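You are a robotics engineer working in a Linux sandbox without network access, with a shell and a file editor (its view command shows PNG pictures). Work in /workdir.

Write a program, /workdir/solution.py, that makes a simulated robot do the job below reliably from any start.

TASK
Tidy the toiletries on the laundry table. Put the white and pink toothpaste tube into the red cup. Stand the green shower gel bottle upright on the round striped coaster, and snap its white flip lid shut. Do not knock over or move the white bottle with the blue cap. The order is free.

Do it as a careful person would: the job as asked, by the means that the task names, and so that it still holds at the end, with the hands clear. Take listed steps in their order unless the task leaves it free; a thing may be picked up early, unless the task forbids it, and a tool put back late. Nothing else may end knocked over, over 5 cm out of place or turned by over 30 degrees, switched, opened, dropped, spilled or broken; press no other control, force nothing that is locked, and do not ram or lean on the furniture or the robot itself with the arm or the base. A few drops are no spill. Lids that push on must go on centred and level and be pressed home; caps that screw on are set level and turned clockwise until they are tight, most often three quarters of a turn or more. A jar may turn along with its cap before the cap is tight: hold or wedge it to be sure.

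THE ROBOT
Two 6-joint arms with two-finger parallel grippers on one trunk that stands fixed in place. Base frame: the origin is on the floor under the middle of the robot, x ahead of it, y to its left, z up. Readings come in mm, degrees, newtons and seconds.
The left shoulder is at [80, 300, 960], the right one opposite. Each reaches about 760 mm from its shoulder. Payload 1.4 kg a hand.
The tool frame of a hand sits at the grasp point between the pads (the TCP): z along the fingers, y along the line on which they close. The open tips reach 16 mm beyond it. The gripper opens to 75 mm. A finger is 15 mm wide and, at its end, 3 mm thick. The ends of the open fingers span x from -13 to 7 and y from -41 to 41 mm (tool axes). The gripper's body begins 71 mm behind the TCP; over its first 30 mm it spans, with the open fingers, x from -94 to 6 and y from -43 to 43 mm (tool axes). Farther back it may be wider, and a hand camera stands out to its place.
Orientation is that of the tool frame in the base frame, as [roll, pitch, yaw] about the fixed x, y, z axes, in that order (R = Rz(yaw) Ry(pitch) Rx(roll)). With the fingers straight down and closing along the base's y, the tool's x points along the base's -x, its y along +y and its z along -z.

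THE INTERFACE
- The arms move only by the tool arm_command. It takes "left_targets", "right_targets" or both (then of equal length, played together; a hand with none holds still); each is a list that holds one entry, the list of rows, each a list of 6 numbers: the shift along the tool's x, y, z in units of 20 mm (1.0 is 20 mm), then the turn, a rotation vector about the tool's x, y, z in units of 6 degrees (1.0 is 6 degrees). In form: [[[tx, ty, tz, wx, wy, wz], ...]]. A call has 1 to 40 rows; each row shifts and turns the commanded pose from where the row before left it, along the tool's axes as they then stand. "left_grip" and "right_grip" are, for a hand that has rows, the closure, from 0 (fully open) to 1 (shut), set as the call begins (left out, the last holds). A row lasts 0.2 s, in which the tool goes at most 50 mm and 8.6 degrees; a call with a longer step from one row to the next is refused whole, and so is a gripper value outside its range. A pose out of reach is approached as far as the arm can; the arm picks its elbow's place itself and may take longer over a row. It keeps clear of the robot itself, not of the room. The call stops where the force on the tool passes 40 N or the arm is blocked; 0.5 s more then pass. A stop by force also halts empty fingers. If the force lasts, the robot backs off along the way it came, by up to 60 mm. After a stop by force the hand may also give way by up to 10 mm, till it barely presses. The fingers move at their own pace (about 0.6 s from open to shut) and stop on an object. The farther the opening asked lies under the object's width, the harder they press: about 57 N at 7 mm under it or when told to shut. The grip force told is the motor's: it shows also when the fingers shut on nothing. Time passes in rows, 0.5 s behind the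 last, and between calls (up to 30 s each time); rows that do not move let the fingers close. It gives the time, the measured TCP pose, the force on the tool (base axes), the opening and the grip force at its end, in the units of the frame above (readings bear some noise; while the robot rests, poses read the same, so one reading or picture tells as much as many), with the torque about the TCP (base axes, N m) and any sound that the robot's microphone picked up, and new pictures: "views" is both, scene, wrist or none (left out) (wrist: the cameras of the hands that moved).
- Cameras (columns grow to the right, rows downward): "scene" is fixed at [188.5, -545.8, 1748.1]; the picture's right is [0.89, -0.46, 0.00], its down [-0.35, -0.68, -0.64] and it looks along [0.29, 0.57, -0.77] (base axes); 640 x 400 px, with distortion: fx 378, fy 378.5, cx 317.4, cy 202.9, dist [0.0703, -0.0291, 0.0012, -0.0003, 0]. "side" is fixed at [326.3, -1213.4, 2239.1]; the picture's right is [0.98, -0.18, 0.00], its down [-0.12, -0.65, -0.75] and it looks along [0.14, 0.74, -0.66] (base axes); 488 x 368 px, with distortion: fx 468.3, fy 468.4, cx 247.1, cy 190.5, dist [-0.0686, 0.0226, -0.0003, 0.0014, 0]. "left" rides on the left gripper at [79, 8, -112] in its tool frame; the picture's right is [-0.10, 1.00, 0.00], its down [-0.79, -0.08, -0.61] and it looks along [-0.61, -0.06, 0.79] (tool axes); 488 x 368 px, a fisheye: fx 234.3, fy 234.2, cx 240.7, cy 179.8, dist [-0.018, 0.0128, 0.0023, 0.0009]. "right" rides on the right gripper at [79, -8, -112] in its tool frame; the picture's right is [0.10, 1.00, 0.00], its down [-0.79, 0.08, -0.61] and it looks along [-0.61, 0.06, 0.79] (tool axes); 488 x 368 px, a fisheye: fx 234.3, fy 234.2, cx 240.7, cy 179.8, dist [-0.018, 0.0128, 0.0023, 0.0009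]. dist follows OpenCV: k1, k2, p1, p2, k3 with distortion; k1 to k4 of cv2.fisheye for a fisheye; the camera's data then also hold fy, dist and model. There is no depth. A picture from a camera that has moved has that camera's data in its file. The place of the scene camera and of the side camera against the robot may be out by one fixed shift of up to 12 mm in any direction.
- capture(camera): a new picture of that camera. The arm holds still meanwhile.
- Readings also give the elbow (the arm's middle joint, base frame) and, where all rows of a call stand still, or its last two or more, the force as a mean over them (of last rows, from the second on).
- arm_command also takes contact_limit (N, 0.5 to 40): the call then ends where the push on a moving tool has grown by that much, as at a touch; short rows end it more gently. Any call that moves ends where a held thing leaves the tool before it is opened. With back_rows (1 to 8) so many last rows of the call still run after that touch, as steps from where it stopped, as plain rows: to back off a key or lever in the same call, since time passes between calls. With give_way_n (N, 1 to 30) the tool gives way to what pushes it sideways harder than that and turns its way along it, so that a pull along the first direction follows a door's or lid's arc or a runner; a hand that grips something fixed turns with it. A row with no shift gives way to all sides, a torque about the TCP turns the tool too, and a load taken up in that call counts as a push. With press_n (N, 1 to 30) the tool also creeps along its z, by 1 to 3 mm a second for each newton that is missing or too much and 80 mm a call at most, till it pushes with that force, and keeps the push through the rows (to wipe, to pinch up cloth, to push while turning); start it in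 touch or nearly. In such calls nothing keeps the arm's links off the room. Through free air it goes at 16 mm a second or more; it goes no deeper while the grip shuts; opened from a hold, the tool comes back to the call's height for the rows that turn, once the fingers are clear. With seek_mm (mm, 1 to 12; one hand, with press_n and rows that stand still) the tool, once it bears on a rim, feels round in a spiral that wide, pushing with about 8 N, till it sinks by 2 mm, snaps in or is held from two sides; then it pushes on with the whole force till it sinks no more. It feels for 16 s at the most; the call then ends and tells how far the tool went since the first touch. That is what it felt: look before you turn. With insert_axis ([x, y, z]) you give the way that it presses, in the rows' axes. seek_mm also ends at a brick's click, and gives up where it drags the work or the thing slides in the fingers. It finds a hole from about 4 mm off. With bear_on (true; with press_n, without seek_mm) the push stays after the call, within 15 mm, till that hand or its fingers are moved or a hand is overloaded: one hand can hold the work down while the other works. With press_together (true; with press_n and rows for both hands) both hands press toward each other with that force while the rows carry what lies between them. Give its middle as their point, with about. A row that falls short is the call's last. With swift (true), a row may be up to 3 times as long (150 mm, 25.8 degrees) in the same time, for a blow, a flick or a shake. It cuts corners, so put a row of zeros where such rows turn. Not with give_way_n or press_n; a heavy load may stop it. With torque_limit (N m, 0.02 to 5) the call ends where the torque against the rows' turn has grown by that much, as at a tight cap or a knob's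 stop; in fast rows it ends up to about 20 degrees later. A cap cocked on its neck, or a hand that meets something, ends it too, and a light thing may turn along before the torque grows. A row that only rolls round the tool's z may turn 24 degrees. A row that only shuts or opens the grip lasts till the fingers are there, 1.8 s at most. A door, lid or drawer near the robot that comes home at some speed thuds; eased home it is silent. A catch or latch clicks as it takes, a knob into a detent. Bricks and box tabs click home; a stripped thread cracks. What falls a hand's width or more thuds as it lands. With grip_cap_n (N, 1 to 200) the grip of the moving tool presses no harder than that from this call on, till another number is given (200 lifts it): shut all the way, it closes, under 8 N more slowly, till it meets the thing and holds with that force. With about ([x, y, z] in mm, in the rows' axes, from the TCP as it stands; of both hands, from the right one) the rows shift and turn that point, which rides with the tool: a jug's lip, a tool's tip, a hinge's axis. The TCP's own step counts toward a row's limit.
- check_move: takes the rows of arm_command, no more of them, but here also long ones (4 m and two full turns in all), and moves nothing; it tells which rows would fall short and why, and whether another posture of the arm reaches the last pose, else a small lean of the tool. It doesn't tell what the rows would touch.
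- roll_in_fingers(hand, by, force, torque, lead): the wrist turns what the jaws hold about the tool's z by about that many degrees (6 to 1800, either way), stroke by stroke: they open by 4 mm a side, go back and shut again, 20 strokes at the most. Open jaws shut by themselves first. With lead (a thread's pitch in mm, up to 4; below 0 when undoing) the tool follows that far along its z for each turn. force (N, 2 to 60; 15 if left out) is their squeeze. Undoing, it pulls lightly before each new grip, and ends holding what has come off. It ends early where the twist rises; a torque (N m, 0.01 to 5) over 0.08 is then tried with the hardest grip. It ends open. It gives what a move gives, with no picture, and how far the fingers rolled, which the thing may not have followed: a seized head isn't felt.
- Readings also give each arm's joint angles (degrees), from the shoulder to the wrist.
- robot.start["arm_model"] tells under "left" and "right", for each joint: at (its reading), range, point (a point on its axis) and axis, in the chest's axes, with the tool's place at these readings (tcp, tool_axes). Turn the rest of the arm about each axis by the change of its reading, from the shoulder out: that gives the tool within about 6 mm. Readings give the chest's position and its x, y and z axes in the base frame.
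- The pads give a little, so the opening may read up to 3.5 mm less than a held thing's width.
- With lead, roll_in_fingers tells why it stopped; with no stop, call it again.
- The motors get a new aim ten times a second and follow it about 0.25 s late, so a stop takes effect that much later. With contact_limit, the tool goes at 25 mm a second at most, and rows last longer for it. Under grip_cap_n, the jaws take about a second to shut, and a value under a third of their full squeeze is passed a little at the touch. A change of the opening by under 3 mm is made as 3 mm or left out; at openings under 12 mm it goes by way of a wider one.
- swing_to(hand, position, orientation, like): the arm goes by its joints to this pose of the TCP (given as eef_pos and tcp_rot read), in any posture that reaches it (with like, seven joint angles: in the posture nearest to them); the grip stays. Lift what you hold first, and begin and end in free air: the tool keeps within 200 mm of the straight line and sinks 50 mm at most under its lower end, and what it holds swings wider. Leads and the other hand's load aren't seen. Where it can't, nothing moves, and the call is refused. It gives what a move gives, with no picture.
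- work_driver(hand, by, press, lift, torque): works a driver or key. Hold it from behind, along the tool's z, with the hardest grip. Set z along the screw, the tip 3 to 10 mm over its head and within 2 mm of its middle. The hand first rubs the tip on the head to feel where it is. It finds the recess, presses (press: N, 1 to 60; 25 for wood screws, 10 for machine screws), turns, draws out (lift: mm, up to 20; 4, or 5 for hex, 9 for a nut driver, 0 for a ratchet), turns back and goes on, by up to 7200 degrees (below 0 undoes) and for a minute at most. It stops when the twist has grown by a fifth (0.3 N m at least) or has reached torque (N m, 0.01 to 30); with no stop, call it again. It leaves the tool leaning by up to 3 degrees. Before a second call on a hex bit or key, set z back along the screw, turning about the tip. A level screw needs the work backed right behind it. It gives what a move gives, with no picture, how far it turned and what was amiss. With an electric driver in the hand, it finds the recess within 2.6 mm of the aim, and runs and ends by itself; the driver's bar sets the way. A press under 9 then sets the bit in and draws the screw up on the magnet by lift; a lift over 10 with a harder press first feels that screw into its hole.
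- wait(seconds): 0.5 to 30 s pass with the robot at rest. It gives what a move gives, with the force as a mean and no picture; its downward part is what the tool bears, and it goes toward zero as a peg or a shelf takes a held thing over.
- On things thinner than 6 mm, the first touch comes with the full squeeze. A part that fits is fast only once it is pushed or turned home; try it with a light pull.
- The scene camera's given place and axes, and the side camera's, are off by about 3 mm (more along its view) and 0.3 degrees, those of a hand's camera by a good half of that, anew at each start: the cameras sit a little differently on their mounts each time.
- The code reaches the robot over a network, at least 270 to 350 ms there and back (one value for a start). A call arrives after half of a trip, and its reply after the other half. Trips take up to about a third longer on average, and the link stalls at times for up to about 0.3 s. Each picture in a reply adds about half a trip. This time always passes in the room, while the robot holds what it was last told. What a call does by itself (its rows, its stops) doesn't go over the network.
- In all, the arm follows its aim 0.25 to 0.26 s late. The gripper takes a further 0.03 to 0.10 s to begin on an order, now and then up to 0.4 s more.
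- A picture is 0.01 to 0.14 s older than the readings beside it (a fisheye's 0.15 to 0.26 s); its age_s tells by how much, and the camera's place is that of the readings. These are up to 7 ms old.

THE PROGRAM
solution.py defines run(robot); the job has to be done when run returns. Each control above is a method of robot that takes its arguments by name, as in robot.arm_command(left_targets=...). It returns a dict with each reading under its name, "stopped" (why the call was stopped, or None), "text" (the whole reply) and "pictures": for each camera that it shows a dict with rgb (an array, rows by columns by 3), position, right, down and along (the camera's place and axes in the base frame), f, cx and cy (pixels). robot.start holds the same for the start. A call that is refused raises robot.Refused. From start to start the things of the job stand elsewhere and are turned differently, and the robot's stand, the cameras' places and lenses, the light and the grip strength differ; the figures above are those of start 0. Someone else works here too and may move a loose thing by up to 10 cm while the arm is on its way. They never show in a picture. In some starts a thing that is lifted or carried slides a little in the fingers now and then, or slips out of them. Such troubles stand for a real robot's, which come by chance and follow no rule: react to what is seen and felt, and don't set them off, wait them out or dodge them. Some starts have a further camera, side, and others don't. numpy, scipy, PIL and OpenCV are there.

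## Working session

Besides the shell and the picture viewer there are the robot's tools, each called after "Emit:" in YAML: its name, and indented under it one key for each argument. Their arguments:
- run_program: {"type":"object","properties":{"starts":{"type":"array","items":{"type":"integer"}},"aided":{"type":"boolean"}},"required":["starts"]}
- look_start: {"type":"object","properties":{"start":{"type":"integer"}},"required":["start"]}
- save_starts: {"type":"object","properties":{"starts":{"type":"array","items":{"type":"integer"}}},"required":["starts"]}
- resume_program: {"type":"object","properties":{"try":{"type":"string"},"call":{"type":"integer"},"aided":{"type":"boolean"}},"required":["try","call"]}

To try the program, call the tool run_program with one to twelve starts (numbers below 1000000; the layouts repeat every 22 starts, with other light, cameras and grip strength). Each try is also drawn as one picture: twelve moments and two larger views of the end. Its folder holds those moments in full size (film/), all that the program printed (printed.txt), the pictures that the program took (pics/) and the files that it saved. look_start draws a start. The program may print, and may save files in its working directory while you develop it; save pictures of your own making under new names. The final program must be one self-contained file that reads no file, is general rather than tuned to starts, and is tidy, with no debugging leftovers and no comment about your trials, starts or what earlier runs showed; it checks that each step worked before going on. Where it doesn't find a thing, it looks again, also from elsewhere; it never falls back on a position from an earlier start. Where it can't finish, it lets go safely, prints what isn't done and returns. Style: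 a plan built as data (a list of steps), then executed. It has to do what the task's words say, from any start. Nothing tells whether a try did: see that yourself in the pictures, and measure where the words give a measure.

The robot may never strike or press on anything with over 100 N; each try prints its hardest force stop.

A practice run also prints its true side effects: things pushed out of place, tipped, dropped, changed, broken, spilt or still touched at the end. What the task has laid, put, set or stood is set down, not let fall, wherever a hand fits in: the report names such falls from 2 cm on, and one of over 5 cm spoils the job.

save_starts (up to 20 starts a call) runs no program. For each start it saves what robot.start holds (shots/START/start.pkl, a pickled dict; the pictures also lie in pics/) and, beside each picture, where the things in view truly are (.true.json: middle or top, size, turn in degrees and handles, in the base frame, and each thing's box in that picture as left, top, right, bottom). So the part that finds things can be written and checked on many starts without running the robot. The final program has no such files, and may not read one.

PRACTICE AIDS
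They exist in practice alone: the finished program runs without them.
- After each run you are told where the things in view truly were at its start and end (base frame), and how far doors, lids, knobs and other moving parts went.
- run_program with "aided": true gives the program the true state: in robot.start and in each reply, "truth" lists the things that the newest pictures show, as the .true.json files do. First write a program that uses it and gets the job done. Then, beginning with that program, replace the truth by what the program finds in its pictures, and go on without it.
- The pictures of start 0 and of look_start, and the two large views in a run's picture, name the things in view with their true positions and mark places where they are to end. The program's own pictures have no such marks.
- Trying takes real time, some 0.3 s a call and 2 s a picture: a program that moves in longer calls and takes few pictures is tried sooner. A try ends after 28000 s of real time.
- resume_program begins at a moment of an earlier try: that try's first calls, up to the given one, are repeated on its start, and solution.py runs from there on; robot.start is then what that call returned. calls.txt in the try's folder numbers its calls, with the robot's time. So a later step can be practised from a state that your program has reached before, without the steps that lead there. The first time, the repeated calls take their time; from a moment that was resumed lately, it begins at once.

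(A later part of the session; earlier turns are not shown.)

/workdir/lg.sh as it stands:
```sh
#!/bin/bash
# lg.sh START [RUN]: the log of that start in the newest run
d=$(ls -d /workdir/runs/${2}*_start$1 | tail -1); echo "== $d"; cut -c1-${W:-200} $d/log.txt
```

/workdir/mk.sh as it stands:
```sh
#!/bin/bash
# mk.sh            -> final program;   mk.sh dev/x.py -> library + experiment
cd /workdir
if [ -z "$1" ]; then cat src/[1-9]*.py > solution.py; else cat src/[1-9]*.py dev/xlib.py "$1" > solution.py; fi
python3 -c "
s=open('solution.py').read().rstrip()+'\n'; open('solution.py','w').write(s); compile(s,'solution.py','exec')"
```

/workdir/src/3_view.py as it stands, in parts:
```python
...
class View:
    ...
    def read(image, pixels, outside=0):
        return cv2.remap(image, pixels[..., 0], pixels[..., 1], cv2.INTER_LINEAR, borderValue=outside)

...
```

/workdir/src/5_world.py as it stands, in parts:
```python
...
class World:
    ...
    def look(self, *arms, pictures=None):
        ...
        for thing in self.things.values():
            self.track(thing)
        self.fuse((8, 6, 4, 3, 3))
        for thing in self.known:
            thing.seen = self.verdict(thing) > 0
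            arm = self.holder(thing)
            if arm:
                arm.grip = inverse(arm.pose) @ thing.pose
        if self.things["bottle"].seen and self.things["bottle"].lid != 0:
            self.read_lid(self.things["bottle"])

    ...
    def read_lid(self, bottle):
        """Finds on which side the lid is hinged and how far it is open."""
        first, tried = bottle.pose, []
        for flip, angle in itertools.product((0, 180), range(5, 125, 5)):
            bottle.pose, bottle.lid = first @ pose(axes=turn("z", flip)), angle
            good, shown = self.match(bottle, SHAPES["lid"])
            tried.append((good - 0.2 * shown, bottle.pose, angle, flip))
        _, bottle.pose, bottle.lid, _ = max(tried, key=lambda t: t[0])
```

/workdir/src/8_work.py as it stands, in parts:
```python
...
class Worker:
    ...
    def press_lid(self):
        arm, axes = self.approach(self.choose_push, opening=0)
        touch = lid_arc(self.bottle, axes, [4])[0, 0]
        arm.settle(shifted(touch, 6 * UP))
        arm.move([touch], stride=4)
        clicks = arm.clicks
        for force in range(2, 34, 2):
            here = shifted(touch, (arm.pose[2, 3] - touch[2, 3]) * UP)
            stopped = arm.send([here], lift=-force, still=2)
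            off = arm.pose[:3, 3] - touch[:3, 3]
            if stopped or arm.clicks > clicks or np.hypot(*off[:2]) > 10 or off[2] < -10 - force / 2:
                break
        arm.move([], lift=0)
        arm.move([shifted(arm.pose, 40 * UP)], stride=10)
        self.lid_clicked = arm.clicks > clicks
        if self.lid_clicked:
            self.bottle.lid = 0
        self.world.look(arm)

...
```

```bash
cd /workdir; ./lg.sh 0
```

```text
== /workdir/runs/013_start0
LOOK0 #2  1.4s | cup 2 5 -0 | cle 4 5 0 | bot 0 4 -0 l0/0 | coa 2 7 0 | tub -0 3 0 l0/0 | lid 70/70.0
   l#3 t6 travel n1 [ 262  301 1127] e [ 1.8  1.2 -3.3] 0.6 lift 0.0 Fz -2.1 op 75.1 0.1 
   r#4 t9 travel n1 [ 261 -301 1128] e [ 0.6 -0.7 -2.1] 0.6 lift 0.0 Fz -4.4 op 75.1 0.0 
LOOK1 #8 lr 1.5s | cup 0 2 -0 | cle 2 1 0 | bot -1 2 -0 l0/0 | coa 1 4 0 | tub -1 2 0 l0/0 | lid 70/70.0
   l#9 t16 travel n1 [ 419   29 1138] e [-2.2 -0.8  6.1] 0.8 lift 0.0 Fz -5.1 op 0.0 43.5 
LOOK2 #12 l 0.7s | cup -6 3 -0 | cle -5 2 0 | bot -7 3 -0 l0/0 | coa -6 3 0 | tub -7 2 0 l0/0 | lid 70/70.0
   l#13 t19 travel n1 [ 415   31 1136] e [0.9 2.3 3.6] 0.4 lift 0.0 Fz -1.5 op 0.0 43.5 
LOOK3 #16 l 0.6s | cup -7 3 -0 | cle -6 2 0 | bot -8 3 -0 l0/0 | coa -7 3 0 | tub -8 2 0 l0/0 | lid 70/70.0
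   l#17 t23 settle n1 [ 413   30 1132] e [-0.3  0.9 -0.5] 0.3 lift 0.0 Fz 2.1 op 0.0 43.9 
   l#18 t26 fold_lid n7 [ 465    8 1105] e [-2.1 -3.1  1.9] 0.4 lift 0.0 Fz 0.8 op 0.0 44.8 
   l#19 t27 settle n1 [ 472    7 1104] e [ 4.6 -3.9  1.4] 1.4 lift 0.0 Fz 5.8 op 0.0 43.8 
   l#20 t29 settle n1 [ 469   11 1104] e [ 1.9 -0.3  1.2] 0.5 lift 0.0 Fz 3.5 op 0.0 43.6 
   l#21 t30 fold_lid n1 [ 465   15 1118] e [-2.9  4.2 -5.1] 2.2 lift 0.0 Fz -4.7 op 0.0 44.2 
LOOK4 #24 l 0.6s | cup -8 2 -0 | cle -6 2 0 | bot -9 2 -0 l0/0 | coa -8 3 0 | tub -8 2 0 l0/0 | lid 5/5.2
   l#25 t34 travel n1 [ 471    9 1111] e [  3.2  -1.2 -10.7] 1.6 lift 0.0 Fz 1.0 op 0.0 43.8 
LOOK5 #28 l 0.7s | cup -8 2 -0 | cle -6 1 0 | bot -9 2 -0 l0/0 | coa? -7 3 0 | tub -8 2 0 l0/0 | lid 5/5.2
   l#29 t37 settle n1 [ 467    9 1122] e [-0.3 -0.7  0.1] 0.3 lift 0.0 Fz 3.3 op 0.0 43.3 
   l#30 t39 settle n1 [ 467   11 1105] e [-0.5  0.6  0.6] 0.2 lift 0.0 Fz -0.4 op 0.0 43.6 
   l#31 t40 press_lid n1 [ 467   10 1103] e [0.1 0.  4.5] 0.2 lift 0.0 Fz 0.3 op 0.0 43.6 
   l#32 t42 press_lid n1 [ 465   12 1101] e [-1.7  2.  -2. ] 0.6 lift -2 Fz 2.1 op 0.0 44.0 
   l#33 t44 press_lid n1 [ 466   10 1100] e [-0.6 -0.  -1. ] 0.3 lift -4 Fz 1.4 op 0.0 43.7 
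   l#34 t46 press_lid n1 [ 467   10 1099] e [-0.5 -0.2 -1. ] 0.3 lift -6 Fz 1.8 op 0.0 43.6 
   l#35 t48 press_lid n1 [ 467    9 1098] e [ 0.4 -1.3 -1. ] 0.4 lift -8 Fz 9.5 op 0.0 43.7 
   l#36 t49 press_lid n1 [ 466   12 1097] e [-1.5  2.1 -1.2] 0.9 lift -10 Fz 7.3 op 0.0 43.4 
   l#37 t51 press_lid n1 [ 467   10 1095] e [-0.3 -0.4 -2.1] 0.5 lift -12 Fz 9.8 op 0.0 43.5 heard: click
   l#38 t55 press_lid n0 [ 470    8 1100] e [0. 0. 0.] 0.0 lift 0 Fz 0.0 op 0.0 43.5 
   l#39 t57 press_lid n1 [ 469   11 1148] e [-1.3  2.3  8.3] 1.0 lift 0 Fz -6.0 op 0.0 43.7 
LOOK6 #42 l 0.7s | cup -8 2 -0 | cle -7 1 -0 | bot -9 2 -0 l0/0 | coa? -8 3 0 | tub -9 2 0 l0/0 | lid 0/-0.0
   l#43 t61 travel n1 [ 415   -7 1088] e [ 1.1 -2.8 -5.1] 0.8 lift 0 Fz -0.7 op 75.1 0.0 
LOOK7 #46 l 0.6s | cup -9 2 -0 | cle -7 1 -0 | bot -9 2 -0 l0/0 | coa -8 3 0 | tub -9 2 0 l0/0 | lid 0/-0.0
   l#47 t64 settle n1 [ 414   -5 1089] e [ 1.  -0.3 -4.1] 0.6 lift 0 Fz 1.6 op 75.1 0.0 
   l#48 t66 settle n1 [ 414   -4 1094] e [0.3 1.  0.7] 0.2 lift 0 Fz 1.4 op 75.1 0.0 
   l#49 t68 take_up n1 [ 446    7 1082] e [-1.8 -0.9  3.9] 0.5 lift 0 Fz 1.8 op 75.1 0.0 
   l#50 t69 settle n1 [ 448    8 1077] e [ 0.2 -0.2 -1.3] 0.2 lift 0 Fz 3.1 op 75.1 0.1 
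   l#51 t71 take_up n1 [ 468   17 1074] e [-1.7  0.8  6.2] 0.8 lift 0 Fz 0.6 op 75.1 0.0 
   l#52 t72 settle n1 [ 469   17 1071] e [-0.7  0.8  2.7] 0.4 lift 0 Fz -0.8 op 75.1 0.1 
   l#53 t73 settle n1 [ 470   16 1066] e [ 0.3 -0.1 -2.4] 0.3 lift 0 Fz 0.0 op 75.1 0.0 
   l#54 t74 settle n1 [ 470   16 1066] e [ 0.4 -0.3 -2.1] 0.3 lift 0 Fz 0.1 op 75.1 0.0 
   l#55 t78 take_up n0 [ 470   16 1067] e [0. 0. 0.] 0.0 lift 0 Fz 0.4 op 38.1 44.9 
   l#56 t80 take_up n0 [ 471   15 1068] e [0. 0. 0.] 0.0 lift 2.5 Fz -5.8 op 38.1 45.8 
   l#57 t82 take_up n1 [ 470   18 1091] e [-0.7  2.  -1.1] 0.2 lift 2.5 Fz -7.8 op 38.1 45.6 
LOOK8 #60 l 0.6s | cup -9 2 -0 | cle -7 1 -0 | bot -10 2 -0 l1/1 | coa -8 3 0 | tub -9 2 0 l0/0 | lid 120/0.0
   l#61 t89 travel n1 [ 556  329 1093] e [-1.6 -2.4 -5.4] 1.1 lift 2.5 Fz -5.9 op 38.1 45.3 
LOOK9 #64 l 0.6s | cup -10 2 -0 | cle -9 1 -0 | bot -12 2 0 l1/2 | coa -10 3 0 | tub -11 1 0 l0/0 | lid 10/-0.0
   l#65 t92 settle n1 [ 560  331 1096] e [ 2.9 -0.3 -2. ] 0.3 lift 2.5 Fz -1.0 op 38.1 45.1 
   l#66 t93 settle n1 [ 559  331 1097] e [ 2.8 -0.  -1.8] 0.3 lift 2.5 Fz -1.4 op 38.1 45.0 
   l#67 t95 settle n1 [ 557  332 1099] e [0.7 0.6 0.7] 0.3 lift 2.5 Fz 0.6 op 38.1 44.7 
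   l#68 t96 set_down n1 [ 556  331 1080] e [-0.4 -0.3  2.3] 0.3 lift 2.5 Fz -0.6 op 38.1 44.9 
   l#69 t97 settle n1 [ 556  332 1077] e [-0.9  0.3 -1. ] 0.2 lift 2.5 Fz -0.8 op 38.1 44.6 
   l#70 t99 set_down n1 [ 555  331 1074] e [-1.4 -0.7  1.7] 0.1 lift 0 Fz 2.0 op 38.1 45.5 
   l#71 t101 set_down n0 [ 556  331 1075] e [0. 0. 0.] 0.0 lift 0 Fz 1.7 op 75.1 0.0 
   l#72 t104 set_down n1 [ 501  314 1104] e [ 2.3  1.5 -0.1] 0.6 lift 0 Fz -1.1 op 75.1 0.1 
LOOK10 #75 l 0.6s | cup -10 2 -0 | cle -9 1 -0 | bot -11 1 0 l1/0 | coa -10 2 0 | tub -10 1 0 l0/0 | lid 0/-0.0
   l#76 t111 travel n1 [ 446 -136 1035] e [-0.4  3.7  5.6] 0.8 lift 0 Fz -0.6 op 75.1 0.1 
LOOK11 #79 l 0.6s | cup -10 2 -0 | cle -9 1 -0 | bot -11 1 0 l1/0 | coa -10 3 0 | tub -11 1 0 l0/0 | lid 15/-0.0
   l#80 t114 settle n1 [ 447 -141 1032] e [ 1.2 -1.2  3.2] 0.7 lift 0 Fz -0.7 op 75.1 0.1 
   l#81 t116 settle n1 [ 446 -142 1032] e [ 0.6 -2.3  3. ] 0.7 lift 0 Fz 1.5 op 75.1 0.0 
   l#82 t117 settle n1 [ 446 -139 1027] e [-0.1  0.  -1.6] 0.5 lift 0 Fz 0.2 op 75.1 0.0 
   l#83 t119 take_up n1 [ 476 -161 1019] e [-3.5 -2.2 -0.1] 0.2 lift 0 Fz -0.7 op 75.1 0.1 
   l#84 t120 settle n1 [ 479 -158 1018] e [-0.3  0.2 -1. ] 0.2 lift 0 Fz 0.2 op 75.1 0.1 
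   l#85 t122 take_up n1 [ 500 -171 1011] e [-0.2  0.2 -0.9] 0.4 lift 0 Fz -0.5 op 75.1 0.1 
   l#86 t128 take_up n0 [ 501 -170 1011] e [0. 0. 0.] 0.0 lift 0 Fz 0.3 op 18.6 15.0 
   l#87 t130 take_up n0 [ 501 -170 1012] e [0. 0. 0.] 0.0 lift 1.0 Fz -1.8 op 18.6 15.4 
   l#88 t131 take_up n1 [ 501 -170 1022] e [ -0.1   0.9 -13.9] 1.5 lift 1.0 Fz -3.4 op 18.6 15.4 
   l#89 t133 settle n1 [ 502 -171 1028] e [ 0.3 -0.5 -8.5] 1.0 lift 1.0 Fz -3.6 op 18.6 15.5 
   l#90 t134 settle n1 [ 501 -171 1031] e [ 0.  -0.3 -4.9] 0.7 lift 1.0 Fz -3.6 op 18.6 15.0 
   l#91 t135 settle n1 [ 501 -171 1039] e [-0.1 -0.6  2.6] 0.2 lift 1.0 Fz -2.8 op 18.6 14.5 
LOOK12 #94 l 0.6s | cup -10 2 -0 | cle -9 2 -0 | bot -11 1 1 l1/0 | coa -10 3 0 | tub -11 1 2 l2/1 | lid 15/-0.0
   l#95 t143 travel n2 [ 654  119 1121] e [0.2 0.5 3.3] 1.5 lift 1.0 Fz 1.5 op 18.6 15.4 
LOOK13 #98 l 0.5s | cup -11 2 -0 | cle -9 2 -0 | bot -11 1 1 l1/0 | coa -11 3 0 | tub -9 3 -1 l2/2 | lid 115/-0.0
   l#99 t146 settle n1 [ 654  120 1118] e [-0.   1.7  0.1] 0.6 lift 1.0 Fz -1.0 op 18.6 15.5 
   l#100 t148 settle n1 [ 655  120 1119] e [1.3 1.5 1. ] 0.4 lift 1.0 Fz 0.6 op 18.6 15.7 
   l#101 t149 settle n1 [ 654  119 1117] e [ 0.3  0.8 -0.3] 0.2 lift 1.0 Fz -1.4 op 18.6 15.2 
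   l#102 t152 set_down n1 [ 653  119 1038] e [-0.9  1.  15.8] 1.2 lift 1.0 Fz 0.2 op 18.6 15.4 
   l#103 t154 settle n1 [ 654  119 1021] e [-0.   0.6 -1.1] 0.2 lift 1.0 Fz -0.4 op 18.6 15.2 
   l#104 t155 set_down n1 [ 653  119 1014] e [-0.6  0.3 -3.7] 0.3 lift 0 Fz 0.6 op 18.6 15.1 
   l#105 t157 set_down n0 [ 653  119 1014] e [0. 0. 0.] 0.0 lift 0 Fz 0.5 op 58.6 0.2 
   l#106 t160 set_down n1 [ 599  140 1028] e [ 2.6 -5.2 -6.4] 0.5 lift 0 Fz 1.1 op 58.6 0.1 
LOOK14 #109 l 2.8s | cup? -11 3 -0 | cle -10 2 -0 | bot? -12 2 1 l1/0 | coa -11 2 0 | tub -12 2 0 l1/0 | lid 115/-0.0
   l#110 t168 travel n1 [ 261  304 1129] e [ 1.4  3.8 -0.7] 0.5 lift 0 Fz -0.8 op 58.6 0.0 
LOOK15 #114 lr 1.0s | cup -11 3 -0 | cle -9 2 -0 | bot -11 3 1 l1/0 | coa -11 3 0 | tub -12 2 0 l1/0 | lid 0/-0.0
```

View /workdir/runs/013_start0/film.png

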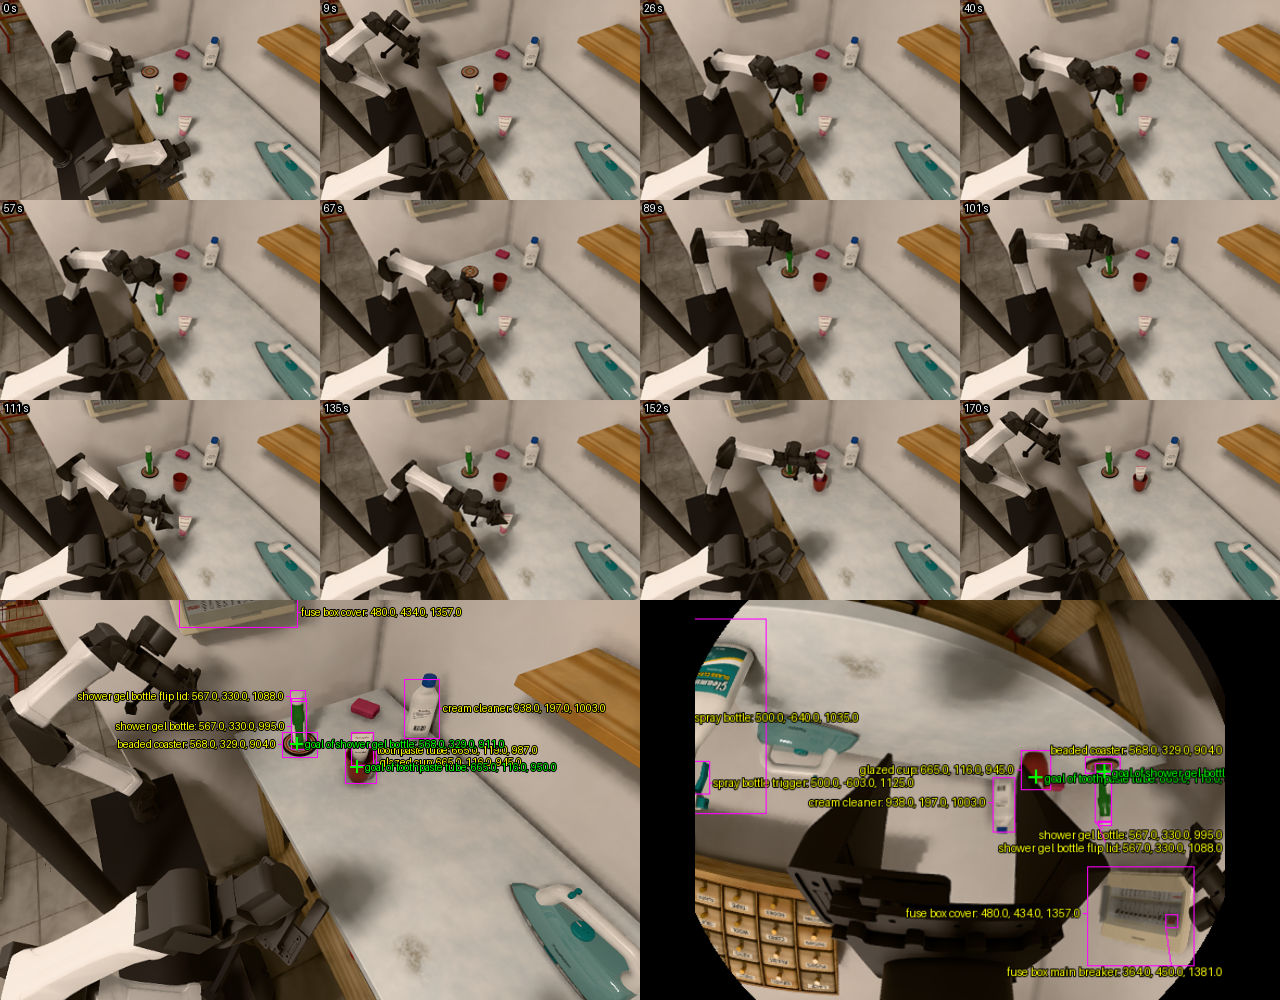

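```bash
cd /workdir
python3 - <<'E'
p='src/5_world.py'; s=open(p).read()
s=s.replace('''        if self.things["bottle"].seen:
''','''        if self.things["bottle"].seen and self.things["bottle"].lid != 0:
''').replace("range(0, 125, 5)","range(5, 125, 5)").replace("        self.lid_scores = np.array([t[0] for t in tried]).reshape(2, -1)\n","")
open(p,'w').write(s)
p='src/8_work.py'; s=open(p).read()
s=s.replace('''        self.lid_clicked = arm.clicks > clicks
''','''        self.lid_clicked = arm.clicks > clicks
        if self.lid_clicked:
            self.bottle.lid = 0
''')
open(p,'w').write(s)
E
./mk.sh dev/log.py
```

```text
(no output)
```

```bash
cd /workdir && wc -l src/*.py dev/*.py && cat mk.sh lg.sh last.sh
```

```text
  119 src/1_base.py
  182 src/2_things.py
  161 src/3_view.py
  175 src/4_arm.py
  204 src/5_world.py
   89 src/6_ways.py
  135 src/7_choices.py
  141 src/8_work.py
   27 src/9_plan.py
   17 dev/c1.py
   96 dev/c2.py
   25 dev/c3.py
   18 dev/dv.py
   17 dev/e1.py
   16 dev/e2.py
   55 dev/kin.py
   45 dev/log.py
   18 dev/t1.py
   38 dev/t2.py
  159 dev/vis.py
   17 dev/x1.py
   25 dev/x2.py
   12 dev/x3.py
   25 dev/xlib.py
 1816 total
#!/bin/bash
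# mk.sh            -> final program;   mk.sh dev/x.py -> library + experiment
cd /workdir
if [ -z "$1" ]; then cat src/[1-9]*.py > solution.py; else cat src/[1-9]*.py dev/xlib.py "$1" > solution.py; fi
python3 -c "
s=open('solution.py').read().rstrip()+'\n'; open('solution.py','w').write(s); compile(s,'solution.py','exec')"
#!/bin/bash
# lg.sh START [RUN]: the log of that start in the newest run
d=$(ls -d /workdir/runs/${2}*_start$1 | tail -1); echo "== $d"; cut -c1-${W:-200} $d/log.txt
#!/bin/bash
# print the log of the newest run (or of runs matching $1)
for d in $(ls -d /workdir/runs/${1:-$(ls /workdir/runs | tail -1 | cut -c1-3)}*); do echo "== $d"; cut -c1-${W:-230} $d/printed.txt; done
```

```bash
cd /workdir && cat src/1_base.py src/2_things.py src/3_view.py
```

```text
"""Tidy the toiletries: shut the gel bottle's lid, stand it on the coaster, put the tube in the cup.

The things are found by fitting their known shapes to the edges in all pictures at once; the
same fit tells how far the cameras and the arms' joints are off. Units: mm, degrees, newtons.
A pose is a 4 x 4 matrix in the base frame.
"""
import itertools
from collections import namedtuple

import cv2
import numpy as np
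from scipy.sparse.csgraph import dijkstra
from scipy.spatial.distance import cdist
from scipy.spatial.transform import Rotation

TABLE = 900.0                                   # height of the table top
UP = np.array([0.0, 0.0, 1.0])
RAD = np.pi / 180


class Trouble(Exception):
    """An attempt at a step didn't work; the step may be tried anew."""


# ---------------------------------------------------------------- geometry

def unit(v):
    return v / (np.linalg.norm(v, axis=-1, keepdims=True) + 1e-12)


def ramp(v, zero, one):
    return np.clip((v - zero) / (one - zero), 0, 1)


def turn(axes, degrees):
    return Rotation.from_euler(axes, degrees, degrees=True).as_matrix()


def pose(place=(0, 0, 0), axes=np.eye(3)):
    """A pose, or a stack of them."""
    place, axes = np.asarray(place, float), np.asarray(axes, float)
    T = np.zeros(np.broadcast_shapes(place.shape[:-1], axes.shape[:-2]) + (4, 4))
    T[..., :3, :3], T[..., :3, 3], T[..., 3, 3] = axes, place, 1
    return T


def inverse(T):
    back = np.swapaxes(T[..., :3, :3], -1, -2)
    return pose(-(back @ T[..., :3, 3:])[..., 0], back)


def apply(T, points):
    return np.asarray(points, float) @ T[:3, :3].T + T[:3, 3]


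def shifted(T, by):
    return pose(T[..., :3, 3] + by, T[..., :3, :3])


def backed(T, by):
    """T drawn back along its own z."""
    return shifted(T, -by * T[..., :3, 2])


def nudged(T, step):
    """T shifted by step[:3] and turned about its own origin by step[3:] (radians)."""
    return pose(T[:3, 3] + step[:3], Rotation.from_rotvec(step[3:]).as_matrix() @ T[:3, :3])


def difference(T, origin):
    """The step that nudges origin into T."""
    return np.r_[T[:3, 3] - origin[:3, 3],
                 Rotation.from_matrix(T[:3, :3] @ origin[:3, :3].T).as_rotvec()]


def apart(T, other):
    """Distance and angle between two poses."""
    step = difference(T, other)
    return np.linalg.norm(step[:3]), np.linalg.norm(step[3:]) / RAD


def effort(poses, others):
    """A length that stands for the shift and the turn between poses."""
    cosine = ((poses[..., :3, :3] * others[..., :3, :3]).sum((-1, -2)) - 1) / 2
    return np.hypot(np.linalg.norm(poses[..., :3, 3] - others[..., :3, 3], axis=-1),
                    150 * np.arccos(np.clip(cosine, -1, 1)))


def between(start, end, stride, swing):
    """Evenly spaced poses after start, up to and with end."""
    step, (far, angle) = difference(end, start), apart(end, start)
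    count = int(max(far / stride, angle / swing)) + 1
    part = np.arange(1, count + 1)[:, None] / count
    return pose(start[:3, 3] + part * step[:3],
                Rotation.from_rotvec(part * step[3:]).as_matrix() @ start[:3, :3])


def pointing(heading, dip):
    """Tool axes: fingers toward the heading, dipped below level, closing sideways."""
    a, d = np.broadcast_arrays(np.radians(heading), np.radians(dip))
    z = np.stack([np.cos(a) * np.cos(d), np.sin(a) * np.cos(d), -np.sin(d)], -1)
    y = np.stack([-np.sin(a), np.cos(a), 0 * a], -1)
    return np.stack([np.cross(y, z), y, z], -1)


def grid(*ranges):
    """All combinations of these values, as one flat array for each."""
    return [values.ravel() for values in np.meshgrid(*ranges, indexing="ij")]


def bearing(v):
    return np.degrees(np.arctan2(v[..., 1], v[..., 0]))


def spread(*sigmas):
    """Variances from three lengths and three angles."""
    return (np.array(sigmas, float) * [1, 1, 1, RAD, RAD, RAD]) ** 2


# ---------------------------------------------------------------- the things

WHITE, GREEN, RED, PINK, BLUE, DARK, TEAL, MOTLEY, STRIPED = range(9)


class Shape:
    """A body lofted through rings (height, half width, half depth), with painted patches.

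    A patch is (colour, from height, to height, from angle, to angle). MOTLEY and STRIPED faces
    show no edge that can be relied on.
    """

    def __init__(self, rings, colour, patches=(), power=2.0):
        self.rings, self.power = np.array(rings, float), power
        self.low, self.high, self.radius = rings[0][0], rings[-1][0], self.rings[:, 1:].max()
        marks = np.unique(np.r_[self.rings[:, 0], [z for p in patches for z in p[1:3]]])
        levels = [np.linspace(a, b, int((b - a) / 5) + 1, endpoint=False)
                  for a, b in zip(marks, marks[1:])]
        levels = np.concatenate([[self.low], *levels, [self.high, self.high]])
        angles = np.unique(np.r_[np.arange(0, 360, 7.5), [a % 360 for p in patches for a in p[3:]]])
        wide, deep = self.half(levels)
        wide[[0, -1]] = deep[[0, -1]] = 0
        c, s = np.cos(angles * RAD), np.sin(angles * RAD)
        r = (abs(c) ** power + abs(s) ** power) ** (-1 / power)
        here = np.stack([np.outer(wide, r * c), np.outer(deep, r * s), np.outer(levels, 1 + 0 * r)], -1)
        onward = np.roll(here, -1, 1)

        area = np.cross(onward[1:] - here[:-1], here[1:] - onward[:-1]).reshape(-1, 3) / 2
        self.area, self.normal = np.linalg.norm(area, axis=1), unit(area)
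        self.centre = ((here[1:] + here[:-1] + onward[1:] + onward[:-1]) / 4).reshape(-1, 3)
        self.colour = np.full(len(area), colour)
        around = np.tile(angles + np.diff(np.r_[angles, 360]) / 2, len(levels) - 1)
        for paint, z0, z1, a0, a1 in patches:
            within = (z0 <= self.centre[:, 2]) & (self.centre[:, 2] <= z1)
            self.colour[within & ((around - a0) % 360 < a1 - a0)] = paint

        faces = np.arange(len(area)).reshape(len(levels) - 1, -1)
        self.sides = (np.r_[faces[1:-1].ravel(), faces[:-1].ravel()],
                      np.r_[np.roll(faces, 1, 1)[1:-1].ravel(), faces[1:].ravel()])
        tails = np.concatenate([here[1:-2], here[1:-1]]).reshape(-1, 3)
        heads = np.concatenate([here[2:-1], onward[1:-1]]).reshape(-1, 3)
        self.middle, self.edge = (tails + heads) / 2, heads - tails
        self.skin = here[np.linspace(1, len(levels) - 2, len(levels) // 5 + 2).astype(int), ::6].reshape(-1, 3)

    def half(self, z):
        return (np.interp(z, self.rings[:, 0], self.rings[:, 1]),
                np.interp(z, self.rings[:, 0], self.rings[:, 2]))

    def outline(self, eye):
        """The edges that show from the eye: points, outward normals, inner colours, lengths."""
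        ray = unit(eye - self.middle)
        n1, n2 = (self.normal[side] for side in self.sides)
        c1, c2 = (self.colour[side] for side in self.sides)
        d1, d2 = (n1 * ray).sum(1), (n2 * ray).sum(1)
        rim = (d1 > 0) != (d2 > 0)
        border = (np.minimum(d1, d2) > 0.3) & (c1 != c2) & (np.maximum(c1, c2) < MOTLEY)
        first = np.where(rim, d1 > 0, c1 != WHITE)
        colour = np.where(first, c1, c2)
        k = np.flatnonzero((rim | border) & (colour < MOTLEY))
        across = np.cross(self.edge[k], ray[k])
        onward = self.centre[self.sides[1][k]] - self.centre[self.sides[0][k]]
        sign = np.sign((across * onward).sum(1)) * np.where(first[k], 1, -1)
        out = np.where(rim[k, None], abs(d2[k, None]) * n1[k] + abs(d1[k, None]) * n2[k],
                       across * sign[:, None])
        return self.middle[k], unit(out), colour[k], np.linalg.norm(across, axis=1)

    def hides(self, eye, points):
        """Which of the points lie behind or in this body, seen from the eye."""
        ray = eye - points + 1e-6
        flat = (ray[:, :2] ** 2).sum(1)
        nearest, half = -(points[:, :2] * ray[:, :2]).sum(1) / flat, self.radius / np.sqrt(flat)
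        ends = np.sort((np.array([[self.low], [self.high]]) - points[:, 2]) / ray[:, 2], axis=0)
        enter = np.maximum(np.maximum(nearest - half, ends[0]), 0)
        leave = np.minimum(np.minimum(nearest + half, ends[1]), 1)
        hidden = leave > enter
        along = np.linspace(enter[hidden], leave[hidden], 15, axis=1)
        p = points[hidden, None] + along[..., None] * ray[hidden, None]
        wide, deep = self.half(p[..., 2])
        hidden[hidden] = ((abs(p[..., 0]) / (wide + 0.5)) ** self.power
                          + (abs(p[..., 1]) / np.maximum(deep + 0.5, 3)) ** self.power < 1).any(1)
        return hidden

    def distance(self, points):
        x, y, z = np.moveaxis(points, -1, 0)
        wide, deep = self.half(z)
        side = np.hypot(np.maximum(abs(x) - wide + deep, 0), y) - deep
        end = np.maximum(self.low - z, z - self.high)
        return np.where((side > 0) & (end > 0), np.hypot(side, end), np.maximum(side, end))


SHAPES = {
    "gel": Shape([(0, 29.5, 17.5), (4, 33, 19.8), (21, 33.2, 21), (35, 33.4, 21.3), (50, 32.2, 20.7),
                  (65, 29.8, 19.2), (80, 31.2, 20.2), (95, 33.2, 20.5), (110, 33.5, 20.3),
                  (122, 32.6, 19.8), (131, 28.3, 17.2), (140, 23.7, 16.4), (148, 19.2, 16.4),
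                  (155, 15.8, 15.6), (163, 14.4, 14)],
                 GREEN, [(WHITE, 21, 95, 35, 145), (WHITE, 21, 95, 215, 325)], power=2.6),
    "collar": Shape([(161, 19.3, 19.3), (174.8, 19.3, 19.3)], WHITE),
    "lid": Shape([(175, 19, 19), (184.4, 19, 19)], WHITE),
    "tube": Shape([(0, 17.2, 17.2), (22, 17, 17), (38, 17.8, 17.8), (55, 18.6, 17.5), (70, 19.7, 16),
                   (85, 21.6, 13.3), (100, 23.3, 9.9), (120, 25.6, 4.5), (140, 27.4, 1.2),
                   (165, 27.9, 0.9)],
                  WHITE, [(PINK, 22, 38, 0, 360), (PINK, 160.7, 165, 0, 360),
                          (PINK, 38, 63, 196, 344), (MOTLEY, 63, 82, 196, 344),
                          (PINK, 38, 63, 78, 101), (MOTLEY, 63, 82, 78, 101)]),
    "cup": Shape([(0, 29, 29), (12, 32.8, 32.8), (25, 38.2, 38.2), (40, 39.4, 39.4),
                  (60, 39.8, 39.8), (89.5, 42.3, 42.3)], RED),
    "coaster": Shape([(0, 57.2, 57.2), (7.9, 57.2, 57.2), (8, 44, 44), (8.1, 26, 26)],
                     DARK, [(STRIPED, 8, 9, 0, 360)]),
    "cleaner": Shape([(0, 38, 38), (150, 38, 38), (180, 20, 20), (193, 17, 17)], MOTLEY),
    "cap": Shape([(191.7, 19.4, 19.4), (213.6, 19.4, 19.4)], BLUE),
}
HINGE = np.array([0, 19.5, 177.0])              # of the flip lid; its axis is the bottle's x


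def circle(radius, height, colour, weight, count=8):
    return [(radius * np.cos(a), radius * np.sin(a), height, colour, weight / count)
            for a in np.arange(count) * 2 * np.pi / count]


# For each thing: its parts; clues (x, y, z, colour, weight) for finding it in a picture; the
# turns to try when it stands; and, if it can fall over, the height and slope of its lying axis.
KINDS = {
    "cup": dict(parts=["cup"], turns=[0],
                clues=circle(22, 25, RED, 0.5, 4) + circle(30, 75, RED, 0.5, 4)
                + circle(75, 45, RED, -1)),
    "cleaner": dict(parts=["cleaner", "cap"], turns=[0],
                    clues=circle(8, 203, BLUE, 0.8, 4) + circle(50, 203, BLUE, -0.8, 4)
                    + [(0, 0, 150, WHITE, 0.2)]),
    "bottle": dict(parts=["gel", "collar", "lid"], turns=range(0, 180, 45), lying=(21, 0),
                   weight=2.5, middle=75, squeeze=45,
                   clues=[(0, 0, z, GREEN, 0.25) for z in (2, 110, 128, 145)]
                   + [(0, 0, z, GREEN, -0.5) for z in (-45, 200)]),
    "coaster": dict(parts=["coaster"], turns=[0],
                    clues=circle(15, 8, STRIPED, 0.3, 4) + circle(38, 8, STRIPED, 0.7, 12)
                    + circle(80, 0, STRIPED, -1, 12)),
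    "tube": dict(parts=["tube"], turns=range(0, 360, 45), lying=(18, 6),
                 weight=1.0, middle=55, squeeze=14,
                 clues=circle(10, 30, PINK, 0.8, 4) + [(0, 0, 163, PINK, 0.3)]
                 + [(0, 0, z, WHITE, 0.1) for z in (105, 135)]
                 + [(0, 0, z, PINK, -0.3) for z in (-25, 110)]),
}


class Thing:
    def __init__(self, name):
        self.name, self.kind = name, KINDS[name]
        self.pose = None                        # of the middle of its foot, z along its axis
        self.lid = None                         # the lid's angle, once it has been seen
        self.seen = False                       # whether the last look found it

    @property
    def place(self):
        return self.pose[:3, 3]

    @property
    def lean(self):
        return np.degrees(np.arccos(np.clip(self.pose[2, 2], -1, 1)))

    def parts(self):
        for part in self.kind["parts"]:
            if part != "lid":
                yield SHAPES[part], self.pose
            elif self.lid is not None:
                yield SHAPES[part], self.pose @ pose(HINGE, turn("x", -self.lid)) @ pose(-HINGE)

    def skin(self):
        """Points spread over its surface, in its own frame."""
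        return np.concatenate([apply(inverse(self.pose) @ T, shape.skin) for shape, T in self.parts()])

    def distance(self, points):
        return np.min([shape.distance(apply(inverse(T), points)) for shape, T in self.parts()], 0)

    def postures(self):
        """The ways in which it can rest on the table, at x = y = 0, in groups that look alike."""
        yield [pose(TABLE * UP, turn("z", yaw)) for yaw in self.kind["turns"]]
        if "lying" in self.kind:
            height, slope = self.kind["lying"]
            for yaw in range(0, 360, 20):
                yield [pose((TABLE + height) * UP, turn("zxz", [roll, 90 + slope, yaw]))
                       for roll in (0, 180)]


# ---------------------------------------------------------------- pictures

TELLING = (GREEN, RED, PINK, BLUE, STRIPED)      # colours that tell a thing from its surroundings


class View:
    """One picture, sorted into colours, with the camera that took it."""

    def __init__(self, picture, links):
        self.lens, self.links = picture, links
        axes = np.column_stack([picture[k] for k in ("right", "down", "along")])
        self.told = pose(picture["position"], Rotation.from_matrix(axes).as_matrix())
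        self.pose = self.told

        rgb = np.asarray(picture["rgb"], np.float32)
        some = rgb[::3, ::3].reshape(-1, 3)
        light = some.mean(1)
        pale = (np.ptp(some, axis=1) < 0.35 * some.max(1)) & (light >= np.percentile(light, 55))
        white = np.median(some[pale], 0) if pale.any() else np.float32(180)
        self.rgb = cv2.GaussianBlur(rgb / white, (0, 0), 0.6)
        top = self.rgb.max(-1)
        r, g, b = np.moveaxis(self.rgb, -1, 0) / (top + 0.06)
        vivid = np.ptp(self.rgb, axis=-1) / (top + 0.06)
        green, blue = ramp(g - np.maximum(r, b), 0.15, 0.35), ramp(b - np.maximum(r, g), 0.15, 0.35)
        self.colours = {
            WHITE: ramp(top, 0.3, 0.42) * ramp(vivid, 0.25, 0.12),
            GREEN: green,
            RED: ramp(r - g, 0.35, 0.5) * ramp(b - g, 0.08, 0.02),
            PINK: ramp(r - g, 0.08, 0.2) * ramp(r - g, 0.62, 0.52)
            * ramp((b - g + 0.02) / (abs(r - g) + 0.05), -0.1, 0.2),
            BLUE: blue,
            DARK: ramp(top, 0.55, 0.35) * (1 - np.maximum(green, blue)),
            TEAL: ramp(np.minimum(g, b) - r, 0.15, 0.3) * ramp(abs(g - b), 0.3, 0.15),
            STRIPED: np.maximum(self.stripes(2.5), self.stripes(6)),
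        }
        self.blind = ramp(top, 0.33, 0.25) * ramp(vivid, 0.45, 0.3)      # the black hands

    def stripes(self, blur):
        """Where the picture is full of contrast and, on the whole, of a warm brown."""
        mean = cv2.GaussianBlur(self.rgb, (0, 0), blur)
        top = mean.max(-1) + 0.06
        r, g, b = np.moveaxis(mean, -1, 0) / top
        contrast = cv2.GaussianBlur(np.linalg.norm(self.rgb - mean, axis=-1), (0, 0), blur) / top
        return (ramp(abs(r - g - 0.21), 0.14, 0.08) * ramp(abs(g - b - 0.17), 0.13, 0.07)
                * ramp(contrast, 0.08, 0.13))

    @property
    def eye(self):
        return self.pose[:3, 3]

    def pixels(self, points):
        x, y, z = np.moveaxis((points - self.eye) @ self.pose[:3, :3], -1, 0)
        k = self.lens["dist"]
        if self.lens["model"] == "fisheye":
            r = np.hypot(x, y) + 1e-9
            angle = np.arctan2(r, z)
            gain = angle * np.polyval([k[3], k[2], k[1], k[0], 1], angle ** 2) / r
            u, v, outside = x * gain, y * gain, angle > 1.1
        else:
            x, y = x / np.maximum(z, 1), y / np.maximum(z, 1)
            r2 = x * x + y * y
            gain = np.polyval([k[4], k[1], k[0], 1], r2)
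            u = x * gain + 2 * k[2] * x * y + k[3] * (r2 + 2 * x * x)
            v = y * gain + 2 * k[3] * x * y + k[2] * (r2 + 2 * y * y)
            outside = r2 > 1.6
        uv = np.stack([self.lens["f"] * u + self.lens["cx"], self.lens["fy"] * v + self.lens["cy"]], -1)
        return np.where(outside[..., None], -99, uv).astype(np.float32)

    @staticmethod
    def read(image, pixels, outside=0):
        return cv2.remap(image, pixels[..., 0], pixels[..., 1], cv2.INTER_LINEAR, borderValue=outside)

    def pixel_size(self, points):
        return np.linalg.norm(points - self.eye, axis=-1) / self.lens["f"]

    def shows(self, points, things=(), own=None):
        """Which of the points lie in the picture, hidden neither by the things nor by an arm."""
        uv = self.pixels(points)
        free = ((uv > 1) & (uv < np.array(self.rgb.shape[1::-1]) - 2)).all(1)
        ray = points - self.eye
        along = np.clip((self.links - self.eye) @ ray.T / (ray ** 2).sum(1), 0, 1)
        miss = np.linalg.norm(self.eye + along[..., None] * ray - self.links[:, None], axis=-1)
        free &= (miss > LINK_RADIUS).all(0)
        for shape, T in (part for thing in things for part in thing.parts()):
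            if shape is not own and free.any():
                back = inverse(T)
                free[free] = ~shape.hides(apply(back, self.eye), apply(back, points[free]))
        return free

    def edges(self, thing, things, reach, only=None):
        """Looks for the thing's edges within reach pixels of where its pose puts them.

        Gives the points, their outward normals, and for each: by how many pixels the picture's
        edge lies farther out, how sure that is, and its length in pixels as far as it shows.
        """
        found = []
        for shape, T in thing.parts():
            if only in (None, shape):
                points, out, colour, length = shape.outline(apply(inverse(T), self.eye))
                points, out = apply(T, points), out @ T[:3, :3].T
                keep = (colour != WHITE) | (reach <= 4)
                keep[keep] = self.shows(points[keep], things, shape)
                found.append((points[keep], out[keep], colour[keep], length[keep]))
        points, out, colour, length = map(np.concatenate, zip(*found))
        if not len(points):
            return points, out, length, length, length
        size = self.pixel_size(points)
        ladder = np.arange(-reach - 2, reach + 2.1, 0.5)
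        uv = self.pixels(points[:, None] + ladder[:, None] * (out * size[:, None])[:, None])
        rgb, blind = self.read(self.rgb, uv), self.read(self.blind, uv, 1)
        own = np.zeros_like(blind)
        for c in np.unique(colour):
            own[colour == c] = self.read(self.colours[c], uv[colour == c])

        white = (colour == WHITE)[:, None]
        step = np.linalg.norm(rgb[:, 5:-3] - rgb[:, 3:-5], axis=-1)
        sure = (np.maximum(own[:, 1:-7], own[:, 2:-6])
                * np.where(white, 1, 1 - np.minimum(own[:, 7:-1], own[:, 8:]))
                * (1 - np.maximum(blind[:, 7:-1], blind[:, 8:]))
                * np.where(white, 0.6 * ramp(step, 0.012, 0.07), ramp(step, 0.03, 0.12)))
        sure = sure[:, 1:-1] * (step[:, 1:-1] >= step[:, :-2]) * (step[:, 1:-1] > step[:, 2:])
        ladder, n = ladder[5:-5], np.arange(len(points))
        best = np.argmax(sure * np.sqrt(step[:, 1:-1]) / (1 + (1.5 * ladder / reach) ** 2), 1)
        a, b, c = (step[n, best + i] for i in range(3))
        off = ladder[best] + 0.25 * np.clip((a - c) / np.minimum(a - 2 * b + c, -1e-9), -1, 1)
        shown = 1 - blind[:, blind.shape[1] // 2 + 3]
        return points, out, off, sure[n, best], length / size * shown

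    def match(self, thing, things, only=None):
        """Pixels of the thing's outline that the picture bears out, and all that should show."""
        points, _, off, sure, length = self.edges(thing, things, 3, only)
        slack = np.hypot(0.8, 1.0 / self.pixel_size(points))
        return np.array([(length * sure * np.exp(-0.5 * (off / slack) ** 2)).sum(), length.sum()])

    def colour_match(self, thing, things):
        """Pixels of the thing's coloured faces that have their colour, and all that should show."""
        sums = np.zeros(2)
        for shape, T in thing.parts():
            facing = (shape.normal * unit(apply(inverse(T), self.eye) - shape.centre)).sum(1)
            k = np.flatnonzero((facing > 0.3) & np.isin(shape.colour, TELLING))[::3]
            k = k[self.shows(apply(T, shape.centre[k]), things, shape)]
            if len(k):
                points = apply(T, shape.centre[k])
                uv = self.pixels(points)[None]
                area = 3 * shape.area[k] * facing[k] / self.pixel_size(points) ** 2
                area = area * (1 - self.read(self.blind, uv, 1)[0])
                sums += area @ self.read(self.colours[shape.colour[k[0]]], uv)[0], area.sum()
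        return sums


def edge_equations(view, thing, things, reach):
    """What the view says about the thing: normal equations over the steps of both poses."""
    points, out, off, sure, length = view.edges(thing, things, reach)
    size = view.pixel_size(points)
    weight = (sure * np.minimum(length, 6) / 12 / (0.5 ** 2 + (0.5 / size) ** 2)
              / (1 + (off / (0.3 * reach)) ** 2) * min(1, (4 / reach) ** 2))
    slope = np.c_[out, np.cross(points - thing.place, out),
                  -out, -np.cross(points - view.eye, out)] / size[:, None]
    return slope.T @ (slope * weight[:, None]), slope.T @ (weight * off)
```

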